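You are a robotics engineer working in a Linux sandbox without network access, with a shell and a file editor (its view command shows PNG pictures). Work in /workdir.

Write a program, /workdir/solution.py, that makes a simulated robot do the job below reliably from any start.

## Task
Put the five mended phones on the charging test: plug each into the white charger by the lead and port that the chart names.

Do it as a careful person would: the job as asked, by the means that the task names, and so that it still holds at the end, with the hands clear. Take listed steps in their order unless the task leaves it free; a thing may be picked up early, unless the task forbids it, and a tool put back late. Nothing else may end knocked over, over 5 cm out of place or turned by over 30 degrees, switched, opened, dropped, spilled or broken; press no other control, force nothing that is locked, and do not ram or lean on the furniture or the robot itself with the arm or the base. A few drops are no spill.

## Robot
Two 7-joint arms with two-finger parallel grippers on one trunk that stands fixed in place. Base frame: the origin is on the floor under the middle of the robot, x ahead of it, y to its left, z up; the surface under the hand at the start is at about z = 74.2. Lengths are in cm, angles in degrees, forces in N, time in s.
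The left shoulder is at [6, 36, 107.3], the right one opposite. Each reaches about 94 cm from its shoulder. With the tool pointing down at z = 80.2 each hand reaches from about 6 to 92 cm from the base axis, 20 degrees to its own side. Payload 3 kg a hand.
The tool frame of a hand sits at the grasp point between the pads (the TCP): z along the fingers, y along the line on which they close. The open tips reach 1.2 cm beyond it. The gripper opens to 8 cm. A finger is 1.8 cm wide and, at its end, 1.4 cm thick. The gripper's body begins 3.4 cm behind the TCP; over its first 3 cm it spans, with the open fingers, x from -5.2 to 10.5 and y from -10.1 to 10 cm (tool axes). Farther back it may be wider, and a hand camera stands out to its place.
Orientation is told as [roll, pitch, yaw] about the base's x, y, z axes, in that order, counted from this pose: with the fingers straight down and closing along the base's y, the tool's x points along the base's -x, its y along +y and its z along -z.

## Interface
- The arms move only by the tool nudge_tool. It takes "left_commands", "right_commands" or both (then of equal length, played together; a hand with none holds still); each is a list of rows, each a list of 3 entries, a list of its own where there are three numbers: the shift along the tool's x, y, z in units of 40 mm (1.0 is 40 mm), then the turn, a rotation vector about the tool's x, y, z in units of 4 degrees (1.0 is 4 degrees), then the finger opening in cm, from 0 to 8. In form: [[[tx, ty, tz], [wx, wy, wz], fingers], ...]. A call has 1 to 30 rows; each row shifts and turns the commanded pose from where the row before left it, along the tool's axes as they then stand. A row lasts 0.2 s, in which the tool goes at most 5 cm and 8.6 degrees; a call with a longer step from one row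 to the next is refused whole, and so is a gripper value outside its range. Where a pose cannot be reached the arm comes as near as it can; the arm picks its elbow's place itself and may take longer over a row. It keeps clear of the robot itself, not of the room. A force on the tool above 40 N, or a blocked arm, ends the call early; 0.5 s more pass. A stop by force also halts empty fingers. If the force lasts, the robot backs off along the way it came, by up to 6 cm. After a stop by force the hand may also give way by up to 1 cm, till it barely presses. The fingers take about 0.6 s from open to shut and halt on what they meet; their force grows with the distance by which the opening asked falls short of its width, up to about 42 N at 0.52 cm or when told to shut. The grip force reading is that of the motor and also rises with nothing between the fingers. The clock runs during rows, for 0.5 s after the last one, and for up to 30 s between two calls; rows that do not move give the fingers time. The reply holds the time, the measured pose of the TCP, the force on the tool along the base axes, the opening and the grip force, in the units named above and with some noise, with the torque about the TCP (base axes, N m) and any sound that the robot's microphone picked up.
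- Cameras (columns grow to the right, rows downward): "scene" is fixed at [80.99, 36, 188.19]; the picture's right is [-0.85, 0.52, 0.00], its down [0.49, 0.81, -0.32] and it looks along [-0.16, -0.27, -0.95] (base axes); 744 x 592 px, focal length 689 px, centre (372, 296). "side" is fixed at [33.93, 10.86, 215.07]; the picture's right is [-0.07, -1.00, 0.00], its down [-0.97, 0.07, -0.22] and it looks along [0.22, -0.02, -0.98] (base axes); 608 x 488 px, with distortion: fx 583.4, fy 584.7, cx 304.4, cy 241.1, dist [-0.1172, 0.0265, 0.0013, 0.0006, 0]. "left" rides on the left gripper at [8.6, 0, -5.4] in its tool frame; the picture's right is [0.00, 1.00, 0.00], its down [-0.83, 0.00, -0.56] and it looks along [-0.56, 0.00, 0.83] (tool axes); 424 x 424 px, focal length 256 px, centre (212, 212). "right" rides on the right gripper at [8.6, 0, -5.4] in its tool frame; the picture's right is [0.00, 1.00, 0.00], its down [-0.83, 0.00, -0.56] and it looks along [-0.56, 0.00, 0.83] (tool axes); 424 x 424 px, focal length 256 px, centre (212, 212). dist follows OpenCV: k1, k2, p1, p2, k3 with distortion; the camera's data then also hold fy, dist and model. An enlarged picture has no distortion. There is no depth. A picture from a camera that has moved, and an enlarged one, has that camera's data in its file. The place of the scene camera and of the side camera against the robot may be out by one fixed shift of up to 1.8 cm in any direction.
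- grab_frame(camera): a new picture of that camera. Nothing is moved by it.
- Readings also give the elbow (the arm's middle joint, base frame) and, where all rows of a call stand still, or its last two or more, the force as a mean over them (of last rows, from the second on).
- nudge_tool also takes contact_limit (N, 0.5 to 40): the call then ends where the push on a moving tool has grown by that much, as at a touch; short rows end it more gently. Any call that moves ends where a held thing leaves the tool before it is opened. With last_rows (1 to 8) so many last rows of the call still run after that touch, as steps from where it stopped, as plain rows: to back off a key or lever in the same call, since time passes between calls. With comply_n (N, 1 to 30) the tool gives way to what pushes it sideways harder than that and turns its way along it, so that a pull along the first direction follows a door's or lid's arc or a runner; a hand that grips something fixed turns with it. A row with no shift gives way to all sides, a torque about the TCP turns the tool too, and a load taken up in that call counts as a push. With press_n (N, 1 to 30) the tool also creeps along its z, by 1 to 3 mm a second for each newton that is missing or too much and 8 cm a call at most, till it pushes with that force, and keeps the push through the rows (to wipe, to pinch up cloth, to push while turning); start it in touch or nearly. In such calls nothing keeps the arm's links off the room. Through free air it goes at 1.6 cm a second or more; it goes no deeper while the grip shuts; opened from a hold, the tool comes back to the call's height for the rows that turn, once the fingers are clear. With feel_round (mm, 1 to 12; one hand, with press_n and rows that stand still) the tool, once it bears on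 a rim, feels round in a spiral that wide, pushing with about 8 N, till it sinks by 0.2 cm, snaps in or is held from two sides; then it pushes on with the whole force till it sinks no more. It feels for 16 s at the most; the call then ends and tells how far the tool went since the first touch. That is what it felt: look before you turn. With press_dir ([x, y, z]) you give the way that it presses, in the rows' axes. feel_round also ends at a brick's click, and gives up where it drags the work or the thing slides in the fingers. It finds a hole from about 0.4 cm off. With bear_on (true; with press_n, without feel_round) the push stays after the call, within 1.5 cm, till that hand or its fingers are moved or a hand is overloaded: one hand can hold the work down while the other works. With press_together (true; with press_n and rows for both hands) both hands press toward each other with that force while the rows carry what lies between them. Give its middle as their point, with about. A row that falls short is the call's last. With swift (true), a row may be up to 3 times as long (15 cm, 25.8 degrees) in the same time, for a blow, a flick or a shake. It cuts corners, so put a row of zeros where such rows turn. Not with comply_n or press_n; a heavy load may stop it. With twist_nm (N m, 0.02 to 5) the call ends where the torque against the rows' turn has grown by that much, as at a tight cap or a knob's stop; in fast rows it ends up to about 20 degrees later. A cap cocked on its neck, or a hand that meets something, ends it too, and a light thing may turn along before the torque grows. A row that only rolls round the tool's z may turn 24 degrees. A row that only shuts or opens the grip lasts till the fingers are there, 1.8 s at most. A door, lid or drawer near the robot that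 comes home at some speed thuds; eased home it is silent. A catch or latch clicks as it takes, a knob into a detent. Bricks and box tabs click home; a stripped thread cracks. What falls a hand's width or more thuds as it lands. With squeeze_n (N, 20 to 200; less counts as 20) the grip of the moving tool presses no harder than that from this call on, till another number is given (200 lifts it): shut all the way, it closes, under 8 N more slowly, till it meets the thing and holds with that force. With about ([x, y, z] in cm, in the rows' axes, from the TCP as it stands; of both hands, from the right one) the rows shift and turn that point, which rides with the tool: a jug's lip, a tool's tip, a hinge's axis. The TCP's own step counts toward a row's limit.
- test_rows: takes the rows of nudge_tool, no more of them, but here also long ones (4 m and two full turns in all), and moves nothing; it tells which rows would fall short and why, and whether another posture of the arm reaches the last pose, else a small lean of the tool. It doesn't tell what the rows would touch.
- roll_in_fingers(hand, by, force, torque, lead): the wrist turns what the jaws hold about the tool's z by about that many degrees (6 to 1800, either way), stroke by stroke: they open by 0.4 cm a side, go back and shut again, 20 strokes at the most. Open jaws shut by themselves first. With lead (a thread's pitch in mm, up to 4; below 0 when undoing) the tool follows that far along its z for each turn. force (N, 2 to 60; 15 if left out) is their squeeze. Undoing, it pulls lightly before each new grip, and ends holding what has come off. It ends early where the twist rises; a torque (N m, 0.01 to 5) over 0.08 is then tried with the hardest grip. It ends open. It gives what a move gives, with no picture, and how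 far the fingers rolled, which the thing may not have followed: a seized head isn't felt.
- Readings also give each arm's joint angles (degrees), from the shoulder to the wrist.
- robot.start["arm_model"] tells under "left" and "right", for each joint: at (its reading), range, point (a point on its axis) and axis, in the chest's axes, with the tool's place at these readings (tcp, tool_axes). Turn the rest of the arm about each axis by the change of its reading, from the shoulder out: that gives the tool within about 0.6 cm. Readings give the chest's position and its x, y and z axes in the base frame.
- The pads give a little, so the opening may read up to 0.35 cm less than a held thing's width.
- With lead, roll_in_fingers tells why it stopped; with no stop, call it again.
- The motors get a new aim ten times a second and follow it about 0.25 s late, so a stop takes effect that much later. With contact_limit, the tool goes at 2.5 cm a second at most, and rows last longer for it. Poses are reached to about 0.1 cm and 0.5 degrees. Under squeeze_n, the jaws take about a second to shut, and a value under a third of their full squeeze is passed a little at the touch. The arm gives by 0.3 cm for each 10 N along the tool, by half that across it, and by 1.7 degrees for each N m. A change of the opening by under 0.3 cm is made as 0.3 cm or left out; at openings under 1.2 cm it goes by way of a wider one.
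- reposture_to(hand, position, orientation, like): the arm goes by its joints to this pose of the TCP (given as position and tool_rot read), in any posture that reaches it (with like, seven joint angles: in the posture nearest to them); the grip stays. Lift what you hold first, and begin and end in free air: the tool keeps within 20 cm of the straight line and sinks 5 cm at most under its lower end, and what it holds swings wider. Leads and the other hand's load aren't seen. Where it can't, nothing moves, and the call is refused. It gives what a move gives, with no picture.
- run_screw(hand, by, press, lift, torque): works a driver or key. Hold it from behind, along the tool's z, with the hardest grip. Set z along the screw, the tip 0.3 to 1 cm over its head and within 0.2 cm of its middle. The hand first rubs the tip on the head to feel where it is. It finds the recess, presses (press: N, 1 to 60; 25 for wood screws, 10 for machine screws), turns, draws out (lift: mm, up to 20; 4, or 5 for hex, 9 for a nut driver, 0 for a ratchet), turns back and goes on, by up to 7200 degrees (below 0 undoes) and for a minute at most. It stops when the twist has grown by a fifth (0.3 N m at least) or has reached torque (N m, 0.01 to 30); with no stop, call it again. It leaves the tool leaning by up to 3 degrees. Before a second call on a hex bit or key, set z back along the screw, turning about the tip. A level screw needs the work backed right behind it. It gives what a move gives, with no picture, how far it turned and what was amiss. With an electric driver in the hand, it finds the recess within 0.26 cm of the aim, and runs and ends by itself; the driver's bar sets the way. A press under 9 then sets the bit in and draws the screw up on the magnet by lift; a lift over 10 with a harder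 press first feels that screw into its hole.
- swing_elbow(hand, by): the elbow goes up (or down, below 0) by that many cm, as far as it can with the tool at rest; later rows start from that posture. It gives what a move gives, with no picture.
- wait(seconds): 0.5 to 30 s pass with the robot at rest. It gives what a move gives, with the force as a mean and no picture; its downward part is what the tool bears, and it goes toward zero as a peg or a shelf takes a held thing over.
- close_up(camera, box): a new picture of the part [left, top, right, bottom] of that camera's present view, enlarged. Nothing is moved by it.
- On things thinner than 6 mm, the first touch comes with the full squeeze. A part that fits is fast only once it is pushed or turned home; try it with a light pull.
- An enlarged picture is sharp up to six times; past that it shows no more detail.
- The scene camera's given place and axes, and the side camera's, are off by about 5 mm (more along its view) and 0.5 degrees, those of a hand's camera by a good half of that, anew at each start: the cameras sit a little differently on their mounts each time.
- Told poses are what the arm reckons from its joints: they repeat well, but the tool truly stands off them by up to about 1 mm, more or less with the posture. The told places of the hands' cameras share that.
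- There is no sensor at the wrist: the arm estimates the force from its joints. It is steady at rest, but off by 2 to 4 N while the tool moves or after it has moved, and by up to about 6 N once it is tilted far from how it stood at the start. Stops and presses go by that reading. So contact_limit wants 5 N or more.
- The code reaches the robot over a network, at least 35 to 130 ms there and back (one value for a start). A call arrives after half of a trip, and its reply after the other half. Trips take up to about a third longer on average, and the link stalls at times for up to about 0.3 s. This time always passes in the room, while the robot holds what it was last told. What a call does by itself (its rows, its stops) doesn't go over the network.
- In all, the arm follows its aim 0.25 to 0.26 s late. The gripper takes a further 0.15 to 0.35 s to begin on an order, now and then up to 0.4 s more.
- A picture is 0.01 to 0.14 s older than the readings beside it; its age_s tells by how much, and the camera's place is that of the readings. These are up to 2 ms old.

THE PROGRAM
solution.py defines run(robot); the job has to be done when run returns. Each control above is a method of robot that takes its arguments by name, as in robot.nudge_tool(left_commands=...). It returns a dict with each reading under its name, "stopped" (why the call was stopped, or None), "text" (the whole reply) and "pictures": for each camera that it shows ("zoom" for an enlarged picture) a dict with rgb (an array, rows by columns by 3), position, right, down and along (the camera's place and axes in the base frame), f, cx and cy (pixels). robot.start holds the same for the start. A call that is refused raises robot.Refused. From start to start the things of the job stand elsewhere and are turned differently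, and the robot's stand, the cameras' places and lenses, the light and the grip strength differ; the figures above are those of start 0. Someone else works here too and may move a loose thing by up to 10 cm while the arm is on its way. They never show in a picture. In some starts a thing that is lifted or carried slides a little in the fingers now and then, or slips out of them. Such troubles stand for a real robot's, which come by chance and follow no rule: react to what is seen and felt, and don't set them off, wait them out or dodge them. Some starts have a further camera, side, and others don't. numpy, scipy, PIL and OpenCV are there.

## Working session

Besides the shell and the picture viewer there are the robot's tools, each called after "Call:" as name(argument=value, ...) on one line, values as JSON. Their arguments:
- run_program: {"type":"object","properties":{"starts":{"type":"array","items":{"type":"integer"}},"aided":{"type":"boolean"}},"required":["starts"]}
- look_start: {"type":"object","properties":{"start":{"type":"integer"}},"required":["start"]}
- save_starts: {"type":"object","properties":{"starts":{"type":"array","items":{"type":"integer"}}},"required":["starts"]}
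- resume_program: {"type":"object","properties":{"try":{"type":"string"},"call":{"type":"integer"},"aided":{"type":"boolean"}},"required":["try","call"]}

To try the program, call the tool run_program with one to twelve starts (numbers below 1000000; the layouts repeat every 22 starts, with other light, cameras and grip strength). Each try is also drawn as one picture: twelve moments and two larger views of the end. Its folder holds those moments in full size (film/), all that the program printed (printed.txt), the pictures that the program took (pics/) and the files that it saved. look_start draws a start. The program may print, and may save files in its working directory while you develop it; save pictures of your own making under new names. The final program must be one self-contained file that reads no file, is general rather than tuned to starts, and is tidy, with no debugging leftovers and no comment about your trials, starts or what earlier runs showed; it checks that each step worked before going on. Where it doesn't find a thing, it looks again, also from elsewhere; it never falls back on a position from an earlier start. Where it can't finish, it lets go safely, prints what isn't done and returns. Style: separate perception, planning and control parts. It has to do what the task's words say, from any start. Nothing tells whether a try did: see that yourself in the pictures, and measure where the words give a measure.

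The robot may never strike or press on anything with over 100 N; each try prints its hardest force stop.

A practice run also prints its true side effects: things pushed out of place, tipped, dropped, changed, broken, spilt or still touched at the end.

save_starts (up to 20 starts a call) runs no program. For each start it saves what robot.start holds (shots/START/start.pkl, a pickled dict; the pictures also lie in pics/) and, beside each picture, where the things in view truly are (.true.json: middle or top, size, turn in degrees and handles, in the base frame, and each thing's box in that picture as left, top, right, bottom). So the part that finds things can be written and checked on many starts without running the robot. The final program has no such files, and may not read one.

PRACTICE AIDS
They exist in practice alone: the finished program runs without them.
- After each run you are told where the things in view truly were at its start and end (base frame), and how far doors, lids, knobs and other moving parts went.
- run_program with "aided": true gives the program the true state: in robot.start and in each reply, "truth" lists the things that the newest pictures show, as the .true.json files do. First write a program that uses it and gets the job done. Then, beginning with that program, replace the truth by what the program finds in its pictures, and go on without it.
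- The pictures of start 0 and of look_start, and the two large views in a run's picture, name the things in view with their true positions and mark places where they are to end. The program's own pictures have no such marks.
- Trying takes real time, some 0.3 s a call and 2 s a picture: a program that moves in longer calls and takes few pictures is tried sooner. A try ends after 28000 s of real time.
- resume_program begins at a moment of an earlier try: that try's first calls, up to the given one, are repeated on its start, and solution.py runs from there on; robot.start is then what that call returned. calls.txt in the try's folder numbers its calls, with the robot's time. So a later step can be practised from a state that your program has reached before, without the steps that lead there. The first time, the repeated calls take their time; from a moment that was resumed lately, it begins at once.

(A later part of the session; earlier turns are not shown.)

```bash
cd /workdir; cat src/d_leads.py
```

```text
class Tinted:
    """A view in which one lead stands out.

    level is higher on the lead than beside it; solid tells whether a pixel could be the lead.
    """

    def __init__(self, view, colour):
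        self.view = view
        wanted = chroma(colour)
        self.white = abs(wanted) < 0.2
        if self.white:
            least = view.smooth.min(axis=-1)
            self.level = 6 * np.log(least + 0.04)
            self.solid = (ramp(least / np.percentile(least[::4, ::4], 93), 0.5, 0.72)
                          * ramp(np.abs(view.colour), 0.22, 0.14))
        else:
            turned = view.colour / np.complex64(wanted)
            share = np.maximum(turned.real - 0.8 * np.abs(turned.imag), 0)
            self.level, self.solid = 3.5 * share, ramp(share, 0.3, 0.55)

    def read(self, image, points):
        return sample(image, self.view.pixels(points))

    def step(self, inside, outside):
        """How clearly, from -1 to 1, the lead is at the first points and not at the second."""
        rise = np.tanh(self.read(self.level, inside) - self.read(self.level, outside))
        return np.minimum(rise, self.read(self.solid, inside))

    def ridge(self, xy, heading, z):
        """How clearly a cord runs through those places with those headings."""
        aside = heading_vector(heading + 90)
        left, right = (np.maximum(*(self.step(lift(xy + 0.06 * way, z), lift(xy + gap * way, z))
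                                    for gap in (0.26, 0.4))) for way in (aside, -aside))
        return np.minimum(2 * np.minimum(left, right), (left + right) / 2)


@dataclass
class Plug:
    """A plug as it lies: the middle of its body, where it points, and how well it was seen."""
    kind: PlugKind
    xy: np.ndarray
    heading: float
    score: float

    def ahead(self, distance):
        return self.xy + distance * heading_vector(self.heading)

    @property
    def tail(self):
        return self.ahead(-self.kind.length / 2 - STRAIN_RELIEF)


def plug_outline(kind, gap):
    """Pairs of points just inside and outside of a plug's body, as (ahead, left)."""
    long, wide = kind.length / 2, kind.width / 2
    pairs = [((long - gap, 0), (long + kind.metal + 0.25, 0))] * 2
    for side in (-1, 1):
        pairs += [((a, side * (wide - gap)), (a, side * (wide + gap)))
                  for a in np.linspace(0.25 - long, long - 0.25, 6)]
        pairs += [((gap - long, side * c), (-gap - long, side * max(c, 0.38)))
                  for c in wide - np.array([0.22, 0.18, 0.14])]
        pairs += [((long - gap, side * (wide - 0.16)), (long + gap, side * (wide - 0.08)))]
    return np.array(pairs).transpose(1, 0, 2)


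def plug_match(tinted, kind, poses, foot, gap):
    """How well a level plug with its underside at foot fits at each pose (x, y, heading)."""
    xy, heading, top = poses[:, :2], poses[:, 2], foot + kind.height
    inside, outside = (placed(points, xy, heading) for points in plug_outline(kind, gap))
    flank = np.sum((outside - inside) * (tinted.view.position[:2] - inside), axis=-1) > 0
    edge = np.maximum(*(tinted.step(lift(inside, rim), lift(outside, rim)).mean(axis=1)
                        for rim in (top - 0.05, np.where(flank, foot + 0.15, top - 0.05))))
    face = grid(span(0.35, 0.175) * kind.length, span(0.25, 0.25) * kind.width)
    filled = tinted.read(tinted.solid, lift(placed(face, xy, heading), top)).mean(axis=1)
    behind = placed(np.array([[-kind.length / 2 - a, 0] for a in (0.7, 1.0, 1.3)]), xy, heading)
    cord = tinted.ridge(behind, heading[:, None], foot + kind.height / 2).mean(axis=1)
    return 0.85 * edge + 0.15 * cord - (1 - filled)


def fit_plug(tinted, kind, xy, foot, reach=0.4, heading=0.0, turn=180.0):
    """The plug of that kind that fits best near a place and a heading."""
    def match(gap):
        return lambda poses: plug_match(tinted, kind, poses, foot, gap)

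    pixel = np.linalg.norm(lift(xy, foot) - tinted.view.position) / tinted.view.focal
    rough, _ = climb(match(0.2), [*xy, heading], [[(reach, 0.27), (reach, 0.27), (turn, 12)]])
    pose, score = climb(match(np.clip(2 * pixel, 0.07, 0.1)), rough,
                        [[(0.24, 0.06), (0.24, 0.06), (8, 4)], [(0.06, 0.02), (0.06, 0.02), (3, 1)]])
    return Plug(kind, pose[:2], wrap(pose[2]), score)


def fit_loose_plug(tinted, kind, xy, heading=0.0, turn=180.0):
    """The plug that fits best on the table near a place, lying flat or else on its edge."""
    flat = fit_plug(tinted, kind, xy, MAT_Z, 0.8, heading, turn)
    if flat.score > 0.8:
        return flat
    on_edge = fit_plug(tinted, kind.on_edge, xy, MAT_Z, 0.8, heading, turn)
    return replace(on_edge, kind=kind, score=on_edge.score - 0.1) if on_edge.score - 0.1 > flat.score else flat


def trace_cord(tinted, start, heading, length=CORD_LENGTH):
    """Follow a cord from one end; gives rows of (x, y, heading, clearness), CORD_STEP apart."""
    z = MAT_Z + CORD_THICKNESS / 2
    turns = np.array([0, -4, 4, -9, 9, -16, 16, -26, 26])
    first = placed(grid(np.zeros(1), span(0.5, 0.1)), start, np.float64(heading))
    paths = np.column_stack([first, np.full(len(first), heading), np.ones(len(first))])[:, None]
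    scores = -2 * np.abs(span(0.5, 0.1))
    best, best_score = paths[len(paths) // 2], 0.0
    while len(paths) and paths.shape[1] * CORD_STEP < length:
        headings = paths[:, -1, 2, None] + turns
        places = paths[:, -1, None, :2] + CORD_STEP * heading_vector(headings)
        clear = tinted.ridge(places, headings, z) * tinted.view.shows(lift(places, z))
        totals = (scores[:, None] + np.maximum(clear, 0) - 0.25 - (turns / 32) ** 2).ravel()
        steps = np.dstack([places, headings, clear]).reshape(-1, 4)
        order = np.argsort(-totals)
        _, distinct = np.unique(np.round(steps[order, :3] / (0.12, 0.12, 8)), axis=0, return_index=True)
        order = order[np.sort(distinct)[:150]]
        paths = np.concatenate([paths[order // len(turns)], steps[order, None]], axis=1)
        alive = paths[:, -6:, 3].max(axis=1) > 0.3
        paths, scores = paths[alive], totals[order][alive]
        if len(paths) and scores[0] > best_score:
            best, best_score = paths[0], scores[0]
    return best


def fit_cord(tinted, xy, heading):
    """The place and heading of the cord that passes near a place, and how clear it is."""
    def clearness(shifts):
        headings = heading + shifts[:, 1]
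        middles = xy + shifts[:, :1] * heading_vector(heading + 90)
        line = placed(grid(span(0.9, 0.3), np.zeros(1)), middles, headings)
        return tinted.ridge(line, headings[:, None], MAT_Z + CORD_THICKNESS / 2).mean(axis=1)

    (aside, turn), score = climb(clearness, np.zeros(2), [[(0.9, 0.05), (24, 3)]])
    return xy + aside * heading_vector(heading + 90), heading + turn, score


def plug_candidates(plan, tinted, free):
    """Places of a plan where something as thick and as short as a plug has the lead's colour."""
    level, solid = (tinted.read(image, lift(plan.xy, plan.z)) for image in (tinted.level, tinted.solid))
    thick = cv2.morphologyEx(level, cv2.MORPH_OPEN, disc(0.5 * plan.scale))
    long = np.max([cv2.morphologyEx(thick, cv2.MORPH_OPEN, stroke(5 * plan.scale, heading))
                   for heading in np.arange(0, 180, 22.5)], axis=0)
    bump = blur(np.tanh(thick - long) * solid * free, 0.4 * plan.scale)
    peaks = np.argwhere((bump > 0.12) & (bump == cv2.dilate(bump, disc(1.2 * plan.scale))))
    peaks = peaks[np.argsort(-bump[peaks[:, 0], peaks[:, 1]])[:10]]
    return plan.places(peaks[:, ::-1])


def find_plugs(plan, tinted, free, kinds):
    """The loose plugs of one lead, at most one of each of those kinds."""
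    options = {kind: [(0.75, None)] for kind in kinds}
    for xy, kind in product(plug_candidates(plan, tinted, free), kinds):
        plug = fit_loose_plug(tinted, kind, xy)
        if plug.score > 0.5 and plan.read(np.float32(free), plug.xy) > 0:
            for way in (plug, fit_loose_plug(tinted, kind, plug.xy, plug.heading + 180, 12)):
                if way.score > max(0.5, plug.score - 0.2):
                    cord = trace_cord(tinted, way.tail, way.heading + 180, 6.0)
                    options[kind].append((way.score + 0.04 * np.sum(cord[1:11, 3] > 0.25), way))

    def merit(choice):
        places = [plug.xy for _, plug in choice if plug]
        apart = all(np.linalg.norm(a - b) > 1.3 for a, b in combinations(places, 2))
        return apart * sum(worth for worth, _ in choice)

    return {plug.kind: plug for _, plug in max(product(*options.values()), key=merit) if plug}


@dataclass(eq=False)
class Lead:
    """A row of the chart; plugged holds the port that each end has been put into."""
    colour: np.ndarray
    phone: int
    socket: np.ndarray
    plugged: dict = field(default_factory=dict)

    def port(self, kind, station):
        if kind in self.plugged:
            return self.plugged[kind]
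        return self.socket if kind is LARGE else lift(station.phones[self.phone].front, SMALL.port_z)

    def side(self, station):
        """1 if the phone is to the left of the charger's port, and -1 if it is to the right."""
        return 1 if station.local(self.port(SMALL, station))[1] > station.local(self.socket)[1] + 1 else -1

    def anchor(self, kind, station):
        """Where the cord leaves an end that is plugged in."""
        return self.plugged[kind] - lift((kind.length + STRAIN_RELIEF) * heading_vector(station.heading), 0)


def match_chart(rows, station, glyphs, sockets):
    """Give each row of the chart its phone, by colour, and its port, by the printed number."""
    unlike = np.array([[abs(chroma(row[0]) - chroma(phone.colour)) for phone in station.phones] for row in rows])
    alike = np.array([[row[2] @ sign for sign in glyphs] for row in rows])
    order, phones = optimize.linear_sum_assignment(unlike)
    _, ports = optimize.linear_sum_assignment(-alike)
    if unlike[order, phones].max() > 0.17 or np.sort(alike[order, ports])[1] < 0.8:
        raise Trouble("the chart does not match the phones and the charger")
    return [Lead(row[1], phone, sockets[port]) for row, phone, port in zip(rows, phones, ports)]


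def fixed_boxes(station, leads):
    """The rack, the charger, its feet and the plugs in their ports, as (far, near, right, left, top)."""
    boxes = [(far, near, -half, half, top) for (far, near, half), top in
             ((RACK, PHONE_TOP), (CHARGER, CHARGER_TOP), (CHARGER_FEET, MAT_Z + 0.5))]
    for lead in leads:
        for kind, port in lead.plugged.items():
            out, aside = station.local(port)
            boxes.append((out, out + kind.length + STRAIN_RELIEF, aside - 0.8, aside + 0.8, port[2] + 0.4))
    return boxes


def open_ground(plan, station, leads):
    """Where a plan shows the table itself, and not what is fixed on it or the shut fingers."""
    view, points = plan.view, lift(plan.xy, plan.z)
    free = plan.seen.copy()
    for far, near, right, left, top in fixed_boxes(station, leads):
        for z in np.linspace(plan.z, top, 5) if top == CHARGER_TOP else [top]:
            out, aside = np.moveaxis(station.local(view.at_height(points, z)), -1, 0)
            free &= np.maximum.reduce([far - out, out - near, right - aside, aside - left]) > 0.45
    rays = (points - view.position) @ view.axes.T @ CAMERA_AXES
    _, y, z = np.moveaxis(CAMERA_PLACE + rays * (0.9 - CAMERA_PLACE[0]) / np.minimum(rays[..., :1], -1e-3), -1, 0)
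    return free & ((z > 1.3) | (np.abs(y) > 2.1 - 0.4 * z))


class Scene:
    """How the leads lie.

    plugs, cords and hidden are kept by (lead, kind) for the loose ends. A cord has rows of
    (x, y, heading toward the plug, clearness, length to the plug), and hidden has such rows
    for where it does not show. clutter has the points of each lead.
    """

    def __init__(self, view, station, leads):
        corners = station.place(np.array([50, 50, -10, -10]), np.array([-42, 48, -42, 48]))
        plan = Plan(view, MAT_Z + 0.5, corners.min(axis=0), corners.max(axis=0), 10)
        free = open_ground(plan, station, leads)
        self.plugs, self.cords, self.hidden, self.clutter = {}, {}, {}, {}
        for lead in leads:
            self.add(lead, Tinted(view, lead.colour), plan, free, station)

    def add(self, lead, tinted, plan, free, station):
        z = MAT_Z + CORD_THICKNESS / 2
        loose = [kind for kind in KINDS if kind not in lead.plugged]
        plugs = find_plugs(plan, tinted, free, loose) if loose else {}
        traces = {kind: trace_cord(tinted, plug.tail, plug.heading + 180) for kind, plug in plugs.items()}
        for kind in lead.plugged:
            start = tinted.view.at_height(lead.anchor(kind, station), z)
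            traces[kind] = trace_cord(tinted, start[:2], station.heading + 180)
        for kind in loose:
            if kind in plugs:
                self.plugs[lead, kind] = plugs[kind]
                rows = traces[kind]
                cord = np.column_stack([rows + (0, 0, 180, 0), CORD_STEP * np.arange(len(rows))])
            else:
                rows = traces.get(other_end(kind), np.empty((0, 4)))
                cord = np.column_stack([rows, CORD_LENGTH - CORD_STEP * np.arange(len(rows))])
            fine = np.linspace(cord[:-1], cord[1:], 5, endpoint=False).reshape(-1, 5)
            self.cords[lead, kind] = cord
            self.hidden[lead, kind] = fine[tinted.read(tinted.solid, lift(fine, z)) < 0.3] if len(fine) else fine
        points = [np.empty((0, 2))]
        for rows in traces.values():
            points += list(placed(grid(span(0.17, 0.17), span(0.15, 0.15)), rows[:, :2], rows[:, 2]))
        for kind, plug in plugs.items():
            body = grid(np.arange(-kind.length / 2, kind.length / 2 + kind.metal, 0.2), span(kind.width / 2, 0.2))
            points.append(placed(body, plug.xy, plug.heading))
        if not tinted.white:
            xy = plan.xy[::2, ::2]
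            mask = (tinted.read(tinted.solid, lift(xy, plan.z)) > 0.9) & free[::2, ::2]
            points += [xy[blob[:, 1], blob[:, 0]] for blob in blobs(mask, 12)]
        self.clutter[lead] = np.vstack(points)

    def others(self, lead, among=None):
        """The points of all leads but this one."""
        return np.vstack([np.empty((0, 2)), *(self.clutter[other] for other in among or self.clutter if other is not lead)])

    def burden(self, lead, kind):
        """About how many unfinished leads lie on this one; those near its plug count most."""
        hidden = self.hidden[lead, kind]
        unfinished = [other for other in self.clutter if len(other.plugged) < len(KINDS)]
        covered = hidden[distances(hidden[:, :2], self.others(lead, unfinished)) < 0.4]
        return min(ramp(covered[:, 4], 28, 14).sum() / 4, 3)
```

```bash
cd /workdir; cat src/f_plan.py
```

```text
# ========================================================================== planning

GRASP_PITCH = -15.0
CORD_OPENING = 1.4
FINGER_THICKNESS = 1.45
STAGE = 5.0
HANGING_Z = MAT_Z + CORD_LENGTH + 4.5


@dataclass(frozen=True)
class Pose:
    """A pose of the TCP; a negative pitch tilts the fingers the way that the yaw points."""
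    position: np.ndarray
    pitch: float
    yaw: float
    roll: float = 0.0

    @property
    def axes(self):
        return tool_axes(self.pitch, self.yaw, self.roll)

    @property
    def along(self):
        pitch = np.radians(self.pitch)
        return lift(-np.sin(pitch) * heading_vector(self.yaw), -np.cos(pitch))

    def moved(self, ahead=0.0, left=0.0, up=0.0):
        """Shifted level along and across its own yaw, and upward."""
        shift = ahead * heading_vector(self.yaw) + left * heading_vector(self.yaw + 90)
        return replace(self, position=self.position + lift(shift, up))

    def toward(self, heading, distance):
        return replace(self, position=self.position + lift(distance * heading_vector(heading), 0))

    def at(self, z):
        return replace(self, position=lift(self.position, z))


REST = {"left": Pose(np.array([32.0, 37.0, 138.0]), 0.0, 0.0),
        "right": Pose(np.array([32.0, -45.0, 138.0]), 0.0, 0.0)}
READY = {"left": Pose(np.array([35.0, 30.0, 102.0]), 0.0, 0.0),
         "right": Pose(np.array([35.0, -36.0, 102.0]), 0.0, 0.0)}


def touch_height(pitch):
    """How far above a surface the TCP is when the finger tips touch it."""
    return 1.2 * np.cos(np.radians(pitch)) + 0.9 * abs(np.sin(np.radians(pitch)))


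def hold_of(kind):
    """Where the middle of a plug's body lies from the TCP, ahead and up, when held to plug in."""
    return 1.62 - kind.length / 2, kind.height / 2 - touch_height(GRASP_PITCH) - 0.06


def plug_grasp(kind, middle, heading):
    """The pose that holds a level plug, whose body has that middle, for plugging in."""
    ahead, up = hold_of(kind)
    return Pose(np.asarray(middle), GRASP_PITCH, heading).moved(-ahead, up=-up)


def seated_grasp(kind, port, heading):
    return plug_grasp(kind, port, heading).moved(-kind.length / 2)


@dataclass(frozen=True)
class Grip:
    """How the hand stands to what it takes: its pitch, its turn, and how far back the TCP is."""
    pitch: float
    turn: float
    back: float

    def pose(self, xy, heading):
        return Pose(lift(xy, MAT_Z + touch_height(self.pitch)), self.pitch, heading + self.turn).moved(-self.back)


CARRYING_GRIPS = [Grip(pitch, turn, -1.2 * np.sin(np.radians(pitch)))
                  for turn in (0.0, 180.0) for pitch in (GRASP_PITCH, 0.0)]


def plugging_grip(kind):
    return Grip(GRASP_PITCH, 0.0, hold_of(kind)[0])


class Reach:
    """What each arm can get to, with its wrist's turn between the stops and its elbow off the wall."""

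    UPPER_ARM, FOREARM, WRIST_OFFSET, HAND, ELBOW_RADIUS = 32.65, 39.25, 8.8, 20.7, 11.0

    def __init__(self, start):
        models = start["arm_model"]
        self.shoulders = {hand: np.add(start["chest position"], models[hand]["point"][0]) for hand in HANDS}
        self.senses = {hand: np.sign(np.array(models[hand]["axis"])[[0, -1], 2]) for hand in HANDS}
        self.stops = {hand: self.senses[hand][1] * np.array(models[hand]["range"][-1]) for hand in HANDS}
        self.wall = self.shoulders["left"][1] + 18

    def wrist(self, hand, pose):
        return pose.position - self.HAND * pose.along - self.shoulders[hand]

    def elbow_room(self, hand, pose):
        """How far the elbow, which leans back when the hand is high and near, keeps from the left wall."""
        ahead, left, up = np.moveaxis(self.wrist(hand, pose), -1, 0)
        level = np.hypot(ahead, left)
        stretch = np.hypot(level - self.WRIST_OFFSET, up)
        cosine = (stretch ** 2 + self.UPPER_ARM ** 2 - self.FOREARM ** 2) / (2 * self.UPPER_ARM * stretch)
        lean = self.UPPER_ARM * np.cos(np.arcsin(up / stretch) + np.arccos(np.clip(cosine, -1, 1)))
        return self.wall - self.ELBOW_RADIUS - self.shoulders[hand][1] - lean * np.clip(2 * left / level, -1, 1)

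    def twist(self, hand, pose):
        """How far the wrist is turned from the middle of its range, and the yaw of that middle."""
        wrist = self.wrist(hand, pose)
        middle = np.degrees(np.arctan2(wrist[..., 1], wrist[..., 0])) + self.stops[hand].mean()
        return wrap(pose.yaw - middle), middle

    def yaw(self, hand, pose):
        """The pose's yaw, counted so that the wrist passes no stop between any two of them."""
        return sum(self.twist(hand, pose))

    def margin(self, hand, pose):
        """Room to spare in cm, with 4 degrees at the wrist counted as one; below 0 out of reach."""
        wrist, along = self.wrist(hand, pose), pose.along
        depth = np.sum(wrist * along, axis=-1)
        across = np.linalg.norm(wrist - depth[..., None] * along, axis=-1)
        turn = np.ptp(self.stops[hand]) / 2 - np.abs(self.twist(hand, pose)[0])
        resting = REST[HANDS[1 - HANDS.index(hand)]].position
        apart = np.linalg.norm(self.shoulders[hand] + wrist - resting, axis=-1)
        slack = self.UPPER_ARM + self.FOREARM - np.hypot(depth, across - self.WRIST_OFFSET)
        return np.minimum.reduce([slack, turn / 4, apart - 30, self.elbow_room(hand, pose) - 1.5])

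    def upright(self, hand, pose):
        """Joint angles near to those that reach a pose with the elbow on top."""
        bearing = heading_of(self.wrist(hand, pose))
        first, last = self.senses[hand] * (bearing, self.yaw(hand, pose) - bearing)
        return [float(first), 10.0, 0.0, 100.0, 0.0, 70.0, float(last)]

    def best_hand(self, pose, liked=None):
        return max(HANDS, key=lambda hand: min(self.margin(hand, pose), 6) + (hand == liked))


def box_points(xs, ys, zs):
    return grid(*(np.linspace(a, b, int(abs(b - a) / 1.5) + 2) for a, b in (xs, ys, zs)))


HAND_POINTS = np.vstack([
    box_points((-0.9, 0.9), (-2.7, 2.7), (1.2, 0)),
    box_points((-1.3, 1.3), (-3.9, 3.9), (-1.5, -3.4)),
    box_points((-1.9, 1.9), (-10.2, 10.2), (-3.4, -4.5)),
    box_points((-3.2, 3.2), (-10.2, 10.2), (-5.5, -7)),
    box_points((-5.2, -2.5), (-1.7, 1.7), (-3.8, -6.5)),
    box_points((6.8, 11.8), (-2.2, 2.2), (-3.8, -6.5)),
    grid(np.array([-9, 9]), np.array([-9, 9]), np.array([-21])),
])


def obstacles(station, leads):
    """The boxes that the hand must not meet, with the rack's feet, the chart, the wall and the next bench."""
    boxes = fixed_boxes(station, leads)
    boxes += [(*RACK[:2], -RACK[2] - 2, RACK[2] + 2, MAT_Z + 0.8), (-99, RACK[0] + 3, -99, 99, 150),
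              (-99, 99, LEFT_WALL - 3, 99, 150), (-99, 23, -99, -38, MAT_Z + 3.5)]
    for out, aside in station.local([phone.front for phone in station.phones]):
        boxes.append((0, out, aside - 3.2, aside + 3.2, PHONE_TOP))
    return boxes


def loop_boxes(station, leads):
    """The boxes in which the cords of these leads hang once both of their ends are plugged in."""
    boxes = []
    for lead in leads:
        right, left = sorted(station.local(lead.port(kind, station))[1] for kind in KINDS)
        spread = max(1, 4 - (left - right) / 2)
        boxes += [(0, near, right - spread, left + spread, MAT_Z + height)
                  for near, height in ((9, 6.3), (13, 4.8), (21, 2.8))]
    return boxes


def hand_fits(station, boxes, pose):
    points = pose.position + HAND_POINTS @ pose.axes.T
    out, aside = station.local(points).T[:, :, None]
    far, near, right, left, top = np.reshape(boxes, (-1, 5)).T
    beside = np.maximum.reduce([far - out, out - near, right - aside, aside - left]) > 0.6
    return np.all(beside | (points[:, 2:] > top + 0.35))


def grounded(station, pose, opening):
    """A pose made for the mat, lowered to the table if the open fingers are beyond the mat's edge."""
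    half = opening / 2 + FINGER_THICKNESS
    tips = placed(grid(span(1.2, 1.2), span(half, half)), pose.position, np.float64(pose.yaw))
    return pose.moved(up=-MAT_THICKNESS * (station.local(tips)[:, 0].min() > MAT_EDGE))


def finger_room(scene, lead, xy, heading, width, opening):
    """How far the cords and plugs round a grasp keep from the patch that the fingers sweep."""
    axes = np.column_stack([heading_vector(heading), heading_vector(heading + 90)])
    own, others = (np.abs((points - xy) @ axes) for points in (scene.clutter[lead], scene.others(lead)))
    points = np.vstack([own[own[:, 1] > width / 2 + 0.65], others])
    return np.max(points - (1.0, opening / 2 + FINGER_THICKNESS), axis=1).min(initial=9)


def crowding(room):
    return 28 * ramp(room, 0.1, -0.4) + 2 * ramp(room, 1.0, 0.1)


@dataclass
class Step:
    """Take a lead at xy and plug it in, or lay it down at goal.

    by_cord is how far behind the plug it is taken; way has the poses that lay the rest of it.
    """
    cost: float
    lead: Lead
    kind: PlugKind
    hand: str
    grip: Grip
    xy: np.ndarray
    heading: float
    by_cord: float = 0.0
    goal: Pose = None
    way: tuple = ()

    @property
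    def grasp(self):
        return self.grip.pose(self.xy, self.heading)

    def dearer(self, extra, **changes):
        return replace(self, cost=self.cost + extra, **changes)

    def route(self, start, station):
        """The poses from the table to above the goal, or toward the port.

        A lead that is to be laid out is lifted till it hangs free. A plug that hangs from its
        cord is taken beyond the goal, so that it lands first and is drawn straight.
        """
        height = 6.5 + min(self.by_cord, 3) if self.goal else 9.0
        from_under_rack = np.clip(8 - station.local(start.position)[0], 0, 4)
        poses = [start.toward(station.heading, -from_under_rack).moved(up=height)]
        if self.way:
            top, middle = self.way
            poses += [poses[0].at(top.position[2] + 4), top.moved(up=4), top, middle]
        if self.goal:
            beyond = self.goal.toward(self.goal.yaw - self.grip.turn, min(self.by_cord, 8))
            poses.append(beyond.moved(up=2 + 1.5 * self.by_cord if self.way else height))
        elif self.kind is SMALL:
            aside = np.mean([station.local(place)[1] for place in (self.lead.port(SMALL, station), self.xy)])
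            poses.append(Pose(lift(station.place(15, 0.7 * aside), MAT_Z + 16), GRASP_PITCH, station.heading))
        return poses


def cheapest(steps):
    return min(filter(None, steps), key=lambda step: step.cost, default=None)


class Planner:
    """Chooses the next step, and steers round what has gone wrong before.

    Leads that lie on top, or before the charger, come first. A finished lead hangs in a loop
    that a hand could catch in, so all small plugs are laid clear of the loops before the first.
    """

    EASY = 8.0
    HOPELESS = 99.0

    def __init__(self, reach):
        self.reach = reach
        self.tried, self.failed = [], []

    def choose(self, scene, station, leads, kind, busy_hand):
        """The best step for the loose plugs of one kind, or None."""
        self.scene, self.station, self.leads, self.busy_hand = scene, station, leads, busy_hand
        self.boxes = obstacles(station, leads)
        self.loops = loop_boxes(station, [lead for lead in leads if SMALL in lead.plugged])
        loose = [lead for lead in leads if kind not in lead.plugged]
        direct = {lead: self.plug_ins(lead, kind) for lead in loose}
        astray = [lead for lead in loose if not any(self.is_in_place(step) for step in direct[lead])]
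        steps = []
        for lead in loose:
            rank, burden = self.rank(lead, kind), scene.burden(lead, kind)
            if lead in astray or cheapest(direct[lead]).cost > self.EASY:
                steps += [step.dearer(rank + 5 * burden) for step in self.shifts(lead, kind)]
            too_soon = any(other is not lead for other in astray)
            extra = rank + 5 * burden if kind is LARGE else 18 * burden + 35 * too_soon
            steps += [step.dearer(extra) for step in direct[lead]]
        return cheapest(map(self.with_lane, steps))

    def note(self, step, badly_placed):
        self.tried.append((step.lead, step.kind, step.goal is None))
        if badly_placed:
            self.failed.append(step.xy)

    def is_in_place(self, step):
        return step.kind is LARGE or self.beyond_loops(step.xy) > 0

    def beyond_loops(self, xy):
        out, aside = np.moveaxis(self.station.local(xy), -1, 0)
        return np.hypot(out - 5, 0.85 * aside) - 17.5

    def rank(self, lead, kind):
        """What it costs to leave the leads before the charger lying, and to take this one."""
        away = distances(self.station.place(15.0, 0.0), self.scene.cords[lead, kind][:, :2])
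        return 18 * ramp(away, 3, 16) if kind is LARGE else 0

    def priced(self, step):
        tries = self.tried.count((step.lead, step.kind, step.goal is None))
        failures = sum(np.linalg.norm(xy - step.xy) < (3.0 if step.by_cord else 1.5) for xy in self.failed)
        in_loop = not hand_fits(self.station, self.loops, step.grasp)
        swap = step.hand != self.busy_hand
        return step.dearer(3 * tries + 12 * failures + in_loop * (10 if step.goal else 3) + 0.4 * swap)

    def plugging_hands(self, lead, kind):
        seated = seated_grasp(kind, lead.port(kind, self.station), self.station.heading)
        margins = {hand: self.reach.margin(hand, seated) for hand in HANDS}
        return [hand for hand in HANDS if margins[hand] >= min(2.5, max(margins.values()))]

    def allowed(self, hand, pose):
        return (min(self.reach.margin(hand, pose), self.reach.margin(hand, pose.moved(up=8))) > 1
                and hand_fits(self.station, self.boxes, pose))

    def plug_grasps(self, lead, kind, hands, grips):
        plug = self.scene.plugs.get((lead, kind))
        if plug is None:
            return []
        room = finger_room(self.scene, lead, plug.xy, plug.heading, kind.width, kind.width + 0.8)
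        cost = crowding(room) + 10 * ramp(plug.score, 0.7, 0.5)
        steps = [Step(cost, lead, kind, hand, grip, plug.xy, plug.heading) for hand, grip in product(hands, grips)]
        return [step for step in steps if self.allowed(step.hand, step.grasp)]

    def cord_grasps(self, lead, kind):
        cord, steps = self.scene.cords[lead, kind], []
        for index in range(2, len(cord) - 2, 2):
            piece, xy, length = cord[index - 2:index + 3], cord[index, :2], cord[index, 4]
            if 1.9 < length < 22 and piece[:, 3].min() > 0.25:
                heading = heading_of(heading_vector(piece[:, 2]).sum(axis=0))
                room = finger_room(self.scene, lead, xy, heading, CORD_THICKNESS, CORD_OPENING)
                at_mat_edge = -1.5 < self.station.local(xy)[0] - MAT_EDGE < 2.3
                cost = 2 + 0.7 * length + crowding(room) + 10 * at_mat_edge
                steps += [Step(cost, lead, kind, hand, grip, xy, heading, length)
                          for hand, grip in product(HANDS, CARRYING_GRIPS)]
        return [step for step in steps if self.allowed(step.hand, step.grasp)]

    def plug_ins(self, lead, kind):
        steps = self.plug_grasps(lead, kind, self.plugging_hands(lead, kind), [plugging_grip(kind)])
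        return [self.priced(step) for step in steps]

    def shifts(self, lead, kind):
        spots, cost = self.spots(lead, kind)
        steps = self.plug_grasps(lead, kind, HANDS, CARRYING_GRIPS) + self.cord_grasps(lead, kind)
        return [self.priced(step) for step in (self.with_goal(step, spots, cost) for step in steps) if step]

    def spot_cost(self, lead, kind, xy, heading):
        """How poor each place and heading would be for taking that plug up again."""
        body = placed(grid(span(2, 1), np.zeros(1)), xy, heading)
        twin = self.scene.plugs.get((lead, SMALL)) if kind is LARGE else None
        around = [self.scene.others(lead), *(twin.ahead(distance) for distance in span(3, 1) if twin)]
        room = distances(body, np.vstack(around)).min(axis=1)
        reach = np.max([self.reach.margin(hand, plugging_grip(kind).pose(xy, heading))
                        for hand in self.plugging_hands(lead, kind)], axis=0)
        out, aside = self.station.local(xy).T
        cost = 14 * ramp(room, 3.4, 0.8) + 4 * ramp(room, 7, 3.4) + 6 * ramp(reach, 8, 2)
        if kind is SMALL:
            phone = self.station.local(lead.port(SMALL, self.station))[1]
            cost += 12 * ramp(self.beyond_loops(xy), 5, 1) + 0.15 * np.abs(aside - 1.4 * phone)
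        return cost + self.HOPELESS * ((out > 38) | (out < 11) | (np.abs(aside) > 31))

    def covering(self, lead, *corners):
        """How much it would hinder if this lead's cord lay along each line through the corners."""
        line = np.concatenate([np.linspace(a, b, 12, axis=1) for a, b in zip(corners, corners[1:])], axis=1)
        plugs = [plug.xy for (owner, _), plug in self.scene.plugs.items() if owner is not lead]
        waiting = [self.scene.clutter[other] for other in self.leads if other is not lead and not other.plugged]
        passing, crossing = (distances(line, np.vstack([np.empty((0, 2)), *points])).min(axis=1)
                             for points in (plugs, waiting))
        return 9 * ramp(passing, 5, 2) + 3 * ramp(crossing, 2.5, 1)

    def spots(self, lead, kind):
        """Rows of (x, y, heading) where a plug could be laid, and how poor each is."""
        station, scene = self.station, self.scene
        out, aside, turn = grid(np.arange(14.0, 38, 1.5), span(30, 1.5), span(80, 40)).T
        xy, heading = station.place(out, aside), station.heading + turn
        cost = self.spot_cost(lead, kind, xy, heading)
        if (lead, kind) in scene.plugs:
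            cost += 6 * ramp(np.linalg.norm(xy - scene.plugs[lead, kind].xy, axis=1), 4, 2)
        if kind is LARGE:
            cost += 0.3 * np.abs(out - 15) + 0.05 * np.abs(aside) + np.abs(turn) / 30
        else:
            start = np.broadcast_to(lead.anchor(LARGE, station)[:2], xy.shape)
            cost += self.covering(lead, start, xy - 5 * heading_vector(heading))
            cost += 1.5 * (turn * lead.side(station) < 0)
        return np.column_stack([xy, heading]), cost

    def with_goal(self, step, spots, cost):
        """The step that lays what is grasped down so that the plug comes to the best spot."""
        kind, heading = step.kind, spots[:, 2]
        behind = step.by_cord + STRAIN_RELIEF + kind.length / 2 if step.by_cord else 0
        xy = spots[:, :2] - behind * heading_vector(heading)
        goals = step.grip.pose(xy, heading)
        turn = np.abs(self.reach.yaw(step.hand, goals) - self.reach.yaw(step.hand, step.grasp))
        cost = cost + 0.006 * turn + 6 * (turn > 200) + step.grip.turn / 360
        cost += self.HOPELESS * ((self.reach.margin(step.hand, goals) < 3) | (self.station.local(xy)[:, 0] > 40))
        if other_end(kind) in step.lead.plugged:
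            bend = xy - (3 if step.by_cord else 5) * heading_vector(heading)
            stretch = np.linalg.norm(bend - step.lead.anchor(other_end(kind), self.station)[:2], axis=1)
            cost += self.HOPELESS * (stretch + step.by_cord > CORD_LENGTH - 5.5)
        for index in np.argsort(cost)[:8]:
            goal = step.grip.pose(xy[index], heading[index])
            if cost[index] < self.HOPELESS and hand_fits(self.station, self.boxes + self.loops, goal):
                return step.dearer(self.EASY + cost[index], goal=goal)
        return None

    def with_lane(self, step):
        """The step with a way down that lays the hanging lead out, its small plug in the open."""
        lead, station, turn = step.lead, self.station, step.grip.turn
        if lead.plugged:
            return step
        dragged = step.dearer(15)
        if step.by_cord > 4.5 or self.reach.margin(step.hand, step.grasp.at(HANGING_Z + 5.5)) < 1.5:
            return dragged
        end = step.goal or seated_grasp(LARGE, lead.socket, station.heading).moved(-STAGE)
        tail = end.toward(end.yaw - turn, -2.6 + STAGE * (step.goal is None)).position[:2]
        swing, bend = grid(span(70, 7), np.arange(20.0, 111, 10)).T
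        inward = end.yaw - turn + swing
        landing = inward - lead.side(station) * bend
        apex = tail - CORD_LENGTH / 2 * heading_vector(inward)
        spot = apex - (CORD_LENGTH / 2 + 2) * heading_vector(landing)
        cost = self.spot_cost(lead, SMALL, spot, landing + 180) * (0.3 if step.goal else 1)
        cost += self.covering(lead, np.broadcast_to(tail, apex.shape), apex, spot)
        cost += np.abs(swing) / 25 + np.abs(bend - 80) / 30 + self.HOPELESS * (station.local(spot)[:, 0] > 42)
        top = Pose(lift(spot + 3.5 * heading_vector(landing), HANGING_Z + 1.5), end.pitch, landing + turn)
        middle = Pose(lift(apex, (HANGING_Z + end.position[2]) / 2), end.pitch, (landing + inward) / 2 + turn)
        for pose in (top.moved(up=4), top, middle):
            unwound = np.abs(self.reach.yaw(step.hand, pose) - self.reach.yaw(step.hand, end)) > 180
            cost += self.HOPELESS * (unwound | (self.reach.margin(step.hand, pose) < 1.5))
        best = np.argmin(cost)
        if cost[best] >= self.HOPELESS:
            return dragged
        way = tuple(Pose(pose.position[best], pose.pitch, pose.yaw[best]) for pose in (top, middle))
        return step.dearer(0.5 * min(cost[best], 28), way=way)
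```

```bash
cd /workdir; sed -n 1,300p src/g_control.py
```

```text
# =========================================================================== control

TRAVEL_Z = PHONE_TOP + 5.0
CLEAR_Z = PHONE_TOP + 14.0


class Arms:
    """Moves the hands; one works while the other rests."""

    def __init__(self, robot):
        self.robot, self.state = robot, robot.start
        self.reach = Reach(robot.start)
        self.fingers = {hand: 8.0 for hand in HANDS}
        self.hand = HANDS[0]
        self.heard = set()

    def reading(self, name):
        return self.state[f"{self.hand}_{name}"]

    def pose(self):
        pitch, roll, yaw = Rotation.from_euler("xyz", self.reading("tool_rot"), True).as_euler("yxz", True)
        return Pose(np.array(self.reading("position"), float), pitch, yaw, roll)

    def still(self, count):
        return [[[0, 0, 0], [0, 0, 0], self.fingers[self.hand]]] * count

    def rows(self, targets, stride):
        """Rows that lead from the present pose through the targets, a stride at a time."""
        last = self.pose()
        position, axes = last.position, last.axes
        rows = []
        for target in targets:
            start, end = (np.array([*pose.position, pose.pitch, self.reach.yaw(self.hand, pose), pose.roll])
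                          for pose in (last, target))
            count = max(np.linalg.norm((end - start)[:3]) / stride, np.linalg.norm((end - start)[3:]) / 7.5, 1)
            for point in np.linspace(start, end, int(np.ceil(count)) + 1)[1:]:
                new_axes = tool_axes(*point[3:])
                shift = (point[:3] - position) @ axes
                turn = Rotation.from_matrix(axes.T @ new_axes).as_rotvec(degrees=True)
                rows.append([(shift / 4).tolist(), (turn / 4).tolist(), self.fingers[self.hand]])
                position, axes = point[:3], new_axes
            last = target
        return rows

    def elbow_room(self):
        return self.reach.wall - Reach.ELBOW_RADIUS - self.reading("elbow")[1]

    def play(self, rows, **options):
        """Play rows on the working hand; gives why they were stopped, or None.

        The elbow drifts as the hand turns. Near the wall the hand therefore turns a little at
        a time, and the elbow is brought back in between.
        """
        while rows:
            turned = 4 * np.cumsum([np.linalg.norm(turn) for _, turn, _ in rows[:30]])
            if turned[-1] > 10 and self.elbow_room() < 4 and self.pose().position[2] > CLEAR_Z - 5:
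                self.reposture(self.pose())
            count = int(np.sum(turned <= max(6 * self.elbow_room(), 16)))
            self.state = self.robot.nudge_tool(**{f"{self.hand}_commands": rows[:count]}, **options)
            self.heard.update(*(re.findall(r"\w+", line) for line in re.findall("heard:.*", self.state["text"])))
            if self.state["stopped"]:
                return self.state["stopped"]
            rows = rows[count:]
        return None

    def reposture(self, target):
        """Go to a pose by the joints, with the elbow on top; gives whether that could be done."""
        orientation = [0.0, float(target.pitch), float(wrap(target.yaw))]
        try:
            self.state = self.robot.reposture_to(hand=self.hand, position=target.position.tolist(),
                                                 orientation=orientation, like=self.reach.upright(self.hand, target))
        except self.robot.Refused:
            return False
        return True

    def go(self, *targets, stride=4.0, **options):
        stopped = self.play(self.rows(targets, stride) + self.still(1), **options)
        if stopped:
            raise Trouble(f"a move was stopped: {stopped}")
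        pose, target = self.pose(), targets[-1]
        if np.linalg.norm(pose.position - target.position) > 0.7 or abs(wrap(pose.yaw - target.yaw)) > 4:
            raise Trouble("the hand fell short of a pose")

    def settle(self, target):
        for _ in range(2):
            if np.linalg.norm(self.pose().position - target.position) > 0.05:
                self.go(target)

    def ease_to(self, target, stride, force):
        """Go toward a pose, but not against more than that force; gives whether nothing stopped it."""
        return not self.play(self.rows([target], stride) + self.still(1), contact_limit=force)

    def travel(self, target):
        """Go to a pose in free air, above everything on the table."""
        if self.is_resting():
            self.swing_to(READY[self.hand])
        here = self.pose()
        rise = [here.at(TRAVEL_Z)] if here.position[2] < TRAVEL_Z - 0.5 else []
        drop = [target.at(TRAVEL_Z)] if target.position[2] < TRAVEL_Z - 0.5 else []
        self.go(*rise, *drop, target)

    def swing_to(self, target):
        """Go to a high pose by the joints if the arm can."""
        if self.pose().position[2] < CLEAR_Z - 0.5:
            self.go(self.pose().at(CLEAR_Z))
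        if not self.reposture(target):
            self.go(target)

    def is_resting(self):
        return np.linalg.norm(self.pose().position - REST[self.hand].position) < 1

    def rest(self):
        if not self.is_resting():
            self.swing_to(REST[self.hand])

    def use(self, hand):
        if hand != self.hand:
            self.rest()
            self.hand = hand

    def grip(self, opening):
        """Open or shut the fingers at rest; gives the opening that they come to."""
        self.fingers[self.hand] = opening
        self.play(self.still(4))
        return self.reading("opening")

    def sink(self, target):
        """Go gently down to a pose; gives how far above it the hand was held up."""
        for _ in range(3):
            before = self.pose().position[2]
            if self.ease_to(target, 0.09, 7) or not target.position[2] + 0.1 < self.pose().position[2] < before - 0.08:
                break
        return self.pose().position[2] - target.position[2]

    def push(self, target, force):
        """Go slowly toward a pose till that force is met, and ease off; gives how far short it stays."""
        stride = max(np.linalg.norm(target.position - self.pose().position) / 28, 0.06)
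        if self.ease_to(target, stride, force):
            strain = (self.pose().position - target.position) @ self.pose().axes
            self.play([[(strain / 4).tolist(), [0, 0, 0], self.fingers[self.hand]], *self.still(1)])
        return (target.position - self.pose().position)[:2] @ heading_vector(target.yaw)


class Eyes:
    """Takes pictures with the working hand's camera, corrected for its mount and its colour cast."""

    def __init__(self, arms):
        self.arms, self.robot = arms, arms.robot
        self.lenses = {hand: View.of(arms.robot.start["pictures"][hand]) for hand in HANDS}
        self.places = {hand: CAMERA_PLACE for hand in HANDS}
        self.whites = {hand: np.ones(3) for hand in HANDS}

    def take(self, box=None):
        hand = self.arms.hand
        if box is None:
            view = View.of(self.robot.grab_frame(camera=hand)["pictures"][hand])
        else:
            view = View.of(self.robot.close_up(camera=hand, box=[int(edge) for edge in box])["pictures"]["zoom"])
        shift = (self.places[hand] - CAMERA_PLACE) @ CAMERA_AXES.T @ view.axes
        return replace(view, rgb=(view.rgb / self.whites[hand]).astype(np.float32), position=view.position + shift)

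    def calibrate(self, opening):
        hand, size = self.arms.hand, len(self.lenses[self.arms.hand].rgb)
        self.whites[hand] = self.whites[hand] * white_of(self.take().rgb)
        self.places[hand] = find_camera_place(self.take(np.array([1, 2, 3, 4]) * size / 4), opening)

    def detailed(self, parts):
        """The whole view, put together from parts by parts enlarged pictures."""
        whole = self.take()
        side = -(-len(whole.rgb) // parts)
        starts = np.round(np.linspace(0, len(whole.rgb) - side, parts))
        return View.joined(whole, [self.take([x, y, x + side, y + side]) for y, x in grid(starts, starts)])

    def close(self, point, radius):
        """An enlarged picture of what lies within a radius of a point."""
        pose, lens = self.arms.pose(), self.lenses[self.arms.hand]
        local = (point - pose.position) @ pose.axes
        middle = in_tool_frame(lens, self.places[self.arms.hand]).pixels(local)
        half = int(np.clip(radius * lens.focal / np.linalg.norm(local - CAMERA_PLACE), 36, 200))
        x, y = np.clip(middle, half, len(lens.rgb) - half).astype(int)
        return self.take([x - half, y - half, x + half, y + half])

    def held(self, kind):
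        """An enlarged picture of the plug between the fingers, in the tool's frame."""
        ahead, up = hold_of(kind)
        view = self.close(self.arms.pose().moved(ahead, up=up).position, 1.9)
        return in_tool_frame(view, self.places[self.arms.hand])


def first_that_works(attempt, options):
    """The result of the first option that gives no trouble."""
    trouble = Trouble("there is no way to try")
    for option in options:
        try:
            return attempt(option)
        except Trouble as error:
            trouble = error
    raise trouble


class Job:
    """The whole job, step by step."""

    ROUNDS = 60
    SNAG = 8.0
    LOOSE = 0.3
    AIMS = (((0, 0), (0, 0.14), (-0.13, -0.07), (0.13, -0.07)),
            ((0, 0), (0, -0.14), (-0.13, 0.07), (0.13, 0.07)),
            ((0, 0), (-0.2, 0), (0.2, 0), (0, 0.24)))

    def __init__(self, robot):
        self.arms = Arms(robot)
        self.eyes = Eyes(self.arms)
        self.reach = self.arms.reach
        self.planner = Planner(self.reach)
        self.station, self.leads = None, []
        self.trail = []
        self.tipping_side = 1

    # Looking round

    def look_from(self, pose, parts, fingers):
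        self.arms.use(self.reach.best_hand(pose, self.arms.hand))
        self.arms.swing_to(pose)
        self.arms.grip(fingers)
        return self.eyes.detailed(parts)

    def over_station(self, out, aside, height, pitch):
        return Pose(lift(self.station.place(out, aside), MAT_Z + height), pitch, self.station.heading)

    def calibrate(self, hand):
        def attempt(option):
            opening, pitch = option
            self.arms.travel(replace(READY[hand], pitch=pitch))
            self.eyes.calibrate(self.arms.grip(opening))

        self.arms.use(hand)
        first_that_works(attempt, [(3.6, 10.0), (2.4, 25.0), (3.0, -10.0)])

    def find_phones(self):
        places = [(52, 6, 112), (45, 0, 112), (58, 12, 110), (50, -10, 114), (50, 22, 114), (38, 6, 116)]
        poses = [Pose(np.array(place, float), -5.0, 0.0) for place in places]
        return first_that_works(lambda pose: find_station(self.look_from(pose, 2, 8.0)), poses)

    def read_orders(self):
        def attempt(places):
            near, far = (self.over_station(*place) for place in places)
            glyphs, sockets = find_charger_numbers(self.look_from(near, 2, 8.0), self.station)
            return match_chart(read_chart(self.look_from(far, 2, 8.0)), self.station, glyphs, sockets)

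        charger = [(12, 0, 22, 0), (15, 4, 26, 0), (10, -4, 20, -5)]
        chart = [(15, 0, 30, -35), (13, 6, 30, -38), (13, -6, 30, -38), (20, 0, 34, -32)]
        return first_that_works(attempt, zip(charger * 4, chart * 3))

    def next_step(self, kind):
        """Look the table over, from elsewhere too while a plug is missing, and choose a step."""
        options = []
        for out, aside in ((19.5, 0), (21, 17), (21, -17), (33, 0)):
            view = self.look_from(self.over_station(out, aside, 37, 22), 3, 0.0)
            scene = Scene(view, self.station, self.leads)
            step = self.planner.choose(scene, self.station, self.leads, kind, self.arms.hand)
            missing = sum(kind not in lead.plugged and (lead, kind) not in scene.plugs for lead in self.leads)
            if step and not missing:
                return step
            options.append(step and step.dearer(30 * missing))
        return cheapest(options)

    # Taking and laying down

    def aim(self, step):
        """Look closely at what is to be grasped, and give the pose that grasps it."""
        hovers = [replace(step.grasp.moved(2, up=10), pitch=0.0), step.grasp.moved(up=10)]
        self.arms.travel(next((pose for pose in hovers if self.reach.margin(step.hand, pose) > 1), hovers[-1]))
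        tinted = Tinted(self.eyes.close(lift(step.xy, MAT_Z + 0.4), 4.5), step.lead.colour)
        if step.by_cord:
            xy, heading, score = fit_cord(tinted, step.xy, step.heading)
        else:
            plug = fit_loose_plug(tinted, step.kind, step.xy, step.heading, 12)
            xy, heading, score = plug.xy, plug.heading, plug.score
        if score < 0.4:
            raise Trouble("the lead is not where it was seen")
        return step.grip.pose(xy, heading)

    def take(self, step):
        arms = self.arms
        arms.use(step.hand)
        arms.fingers[step.hand] = CORD_OPENING if step.by_cord else step.kind.width + 0.8
        grasp = grounded(self.station, self.aim(step), arms.fingers[step.hand])
        arms.go(grasp.at(TRAVEL_Z - 1), grasp.moved(up=3))
        arms.go(grasp.moved(up=0.9), stride=0.7, contact_limit=10)
        if arms.sink(grasp.moved(up=0.03 if step.by_cord else 0.07)) > 0.17:
            raise Trouble("something lies under the fingers")
        arms.grip(0.0)

    def is_on_edge(self, step):
        return not step.by_cord and -0.25 < self.arms.reading("opening") - step.kind.height < 0.15

    def tip_over(self, kind):
        """Push a plug that stands on its edge between the fingers over onto its face."""
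        arms, opening = self.arms, 3.4
```

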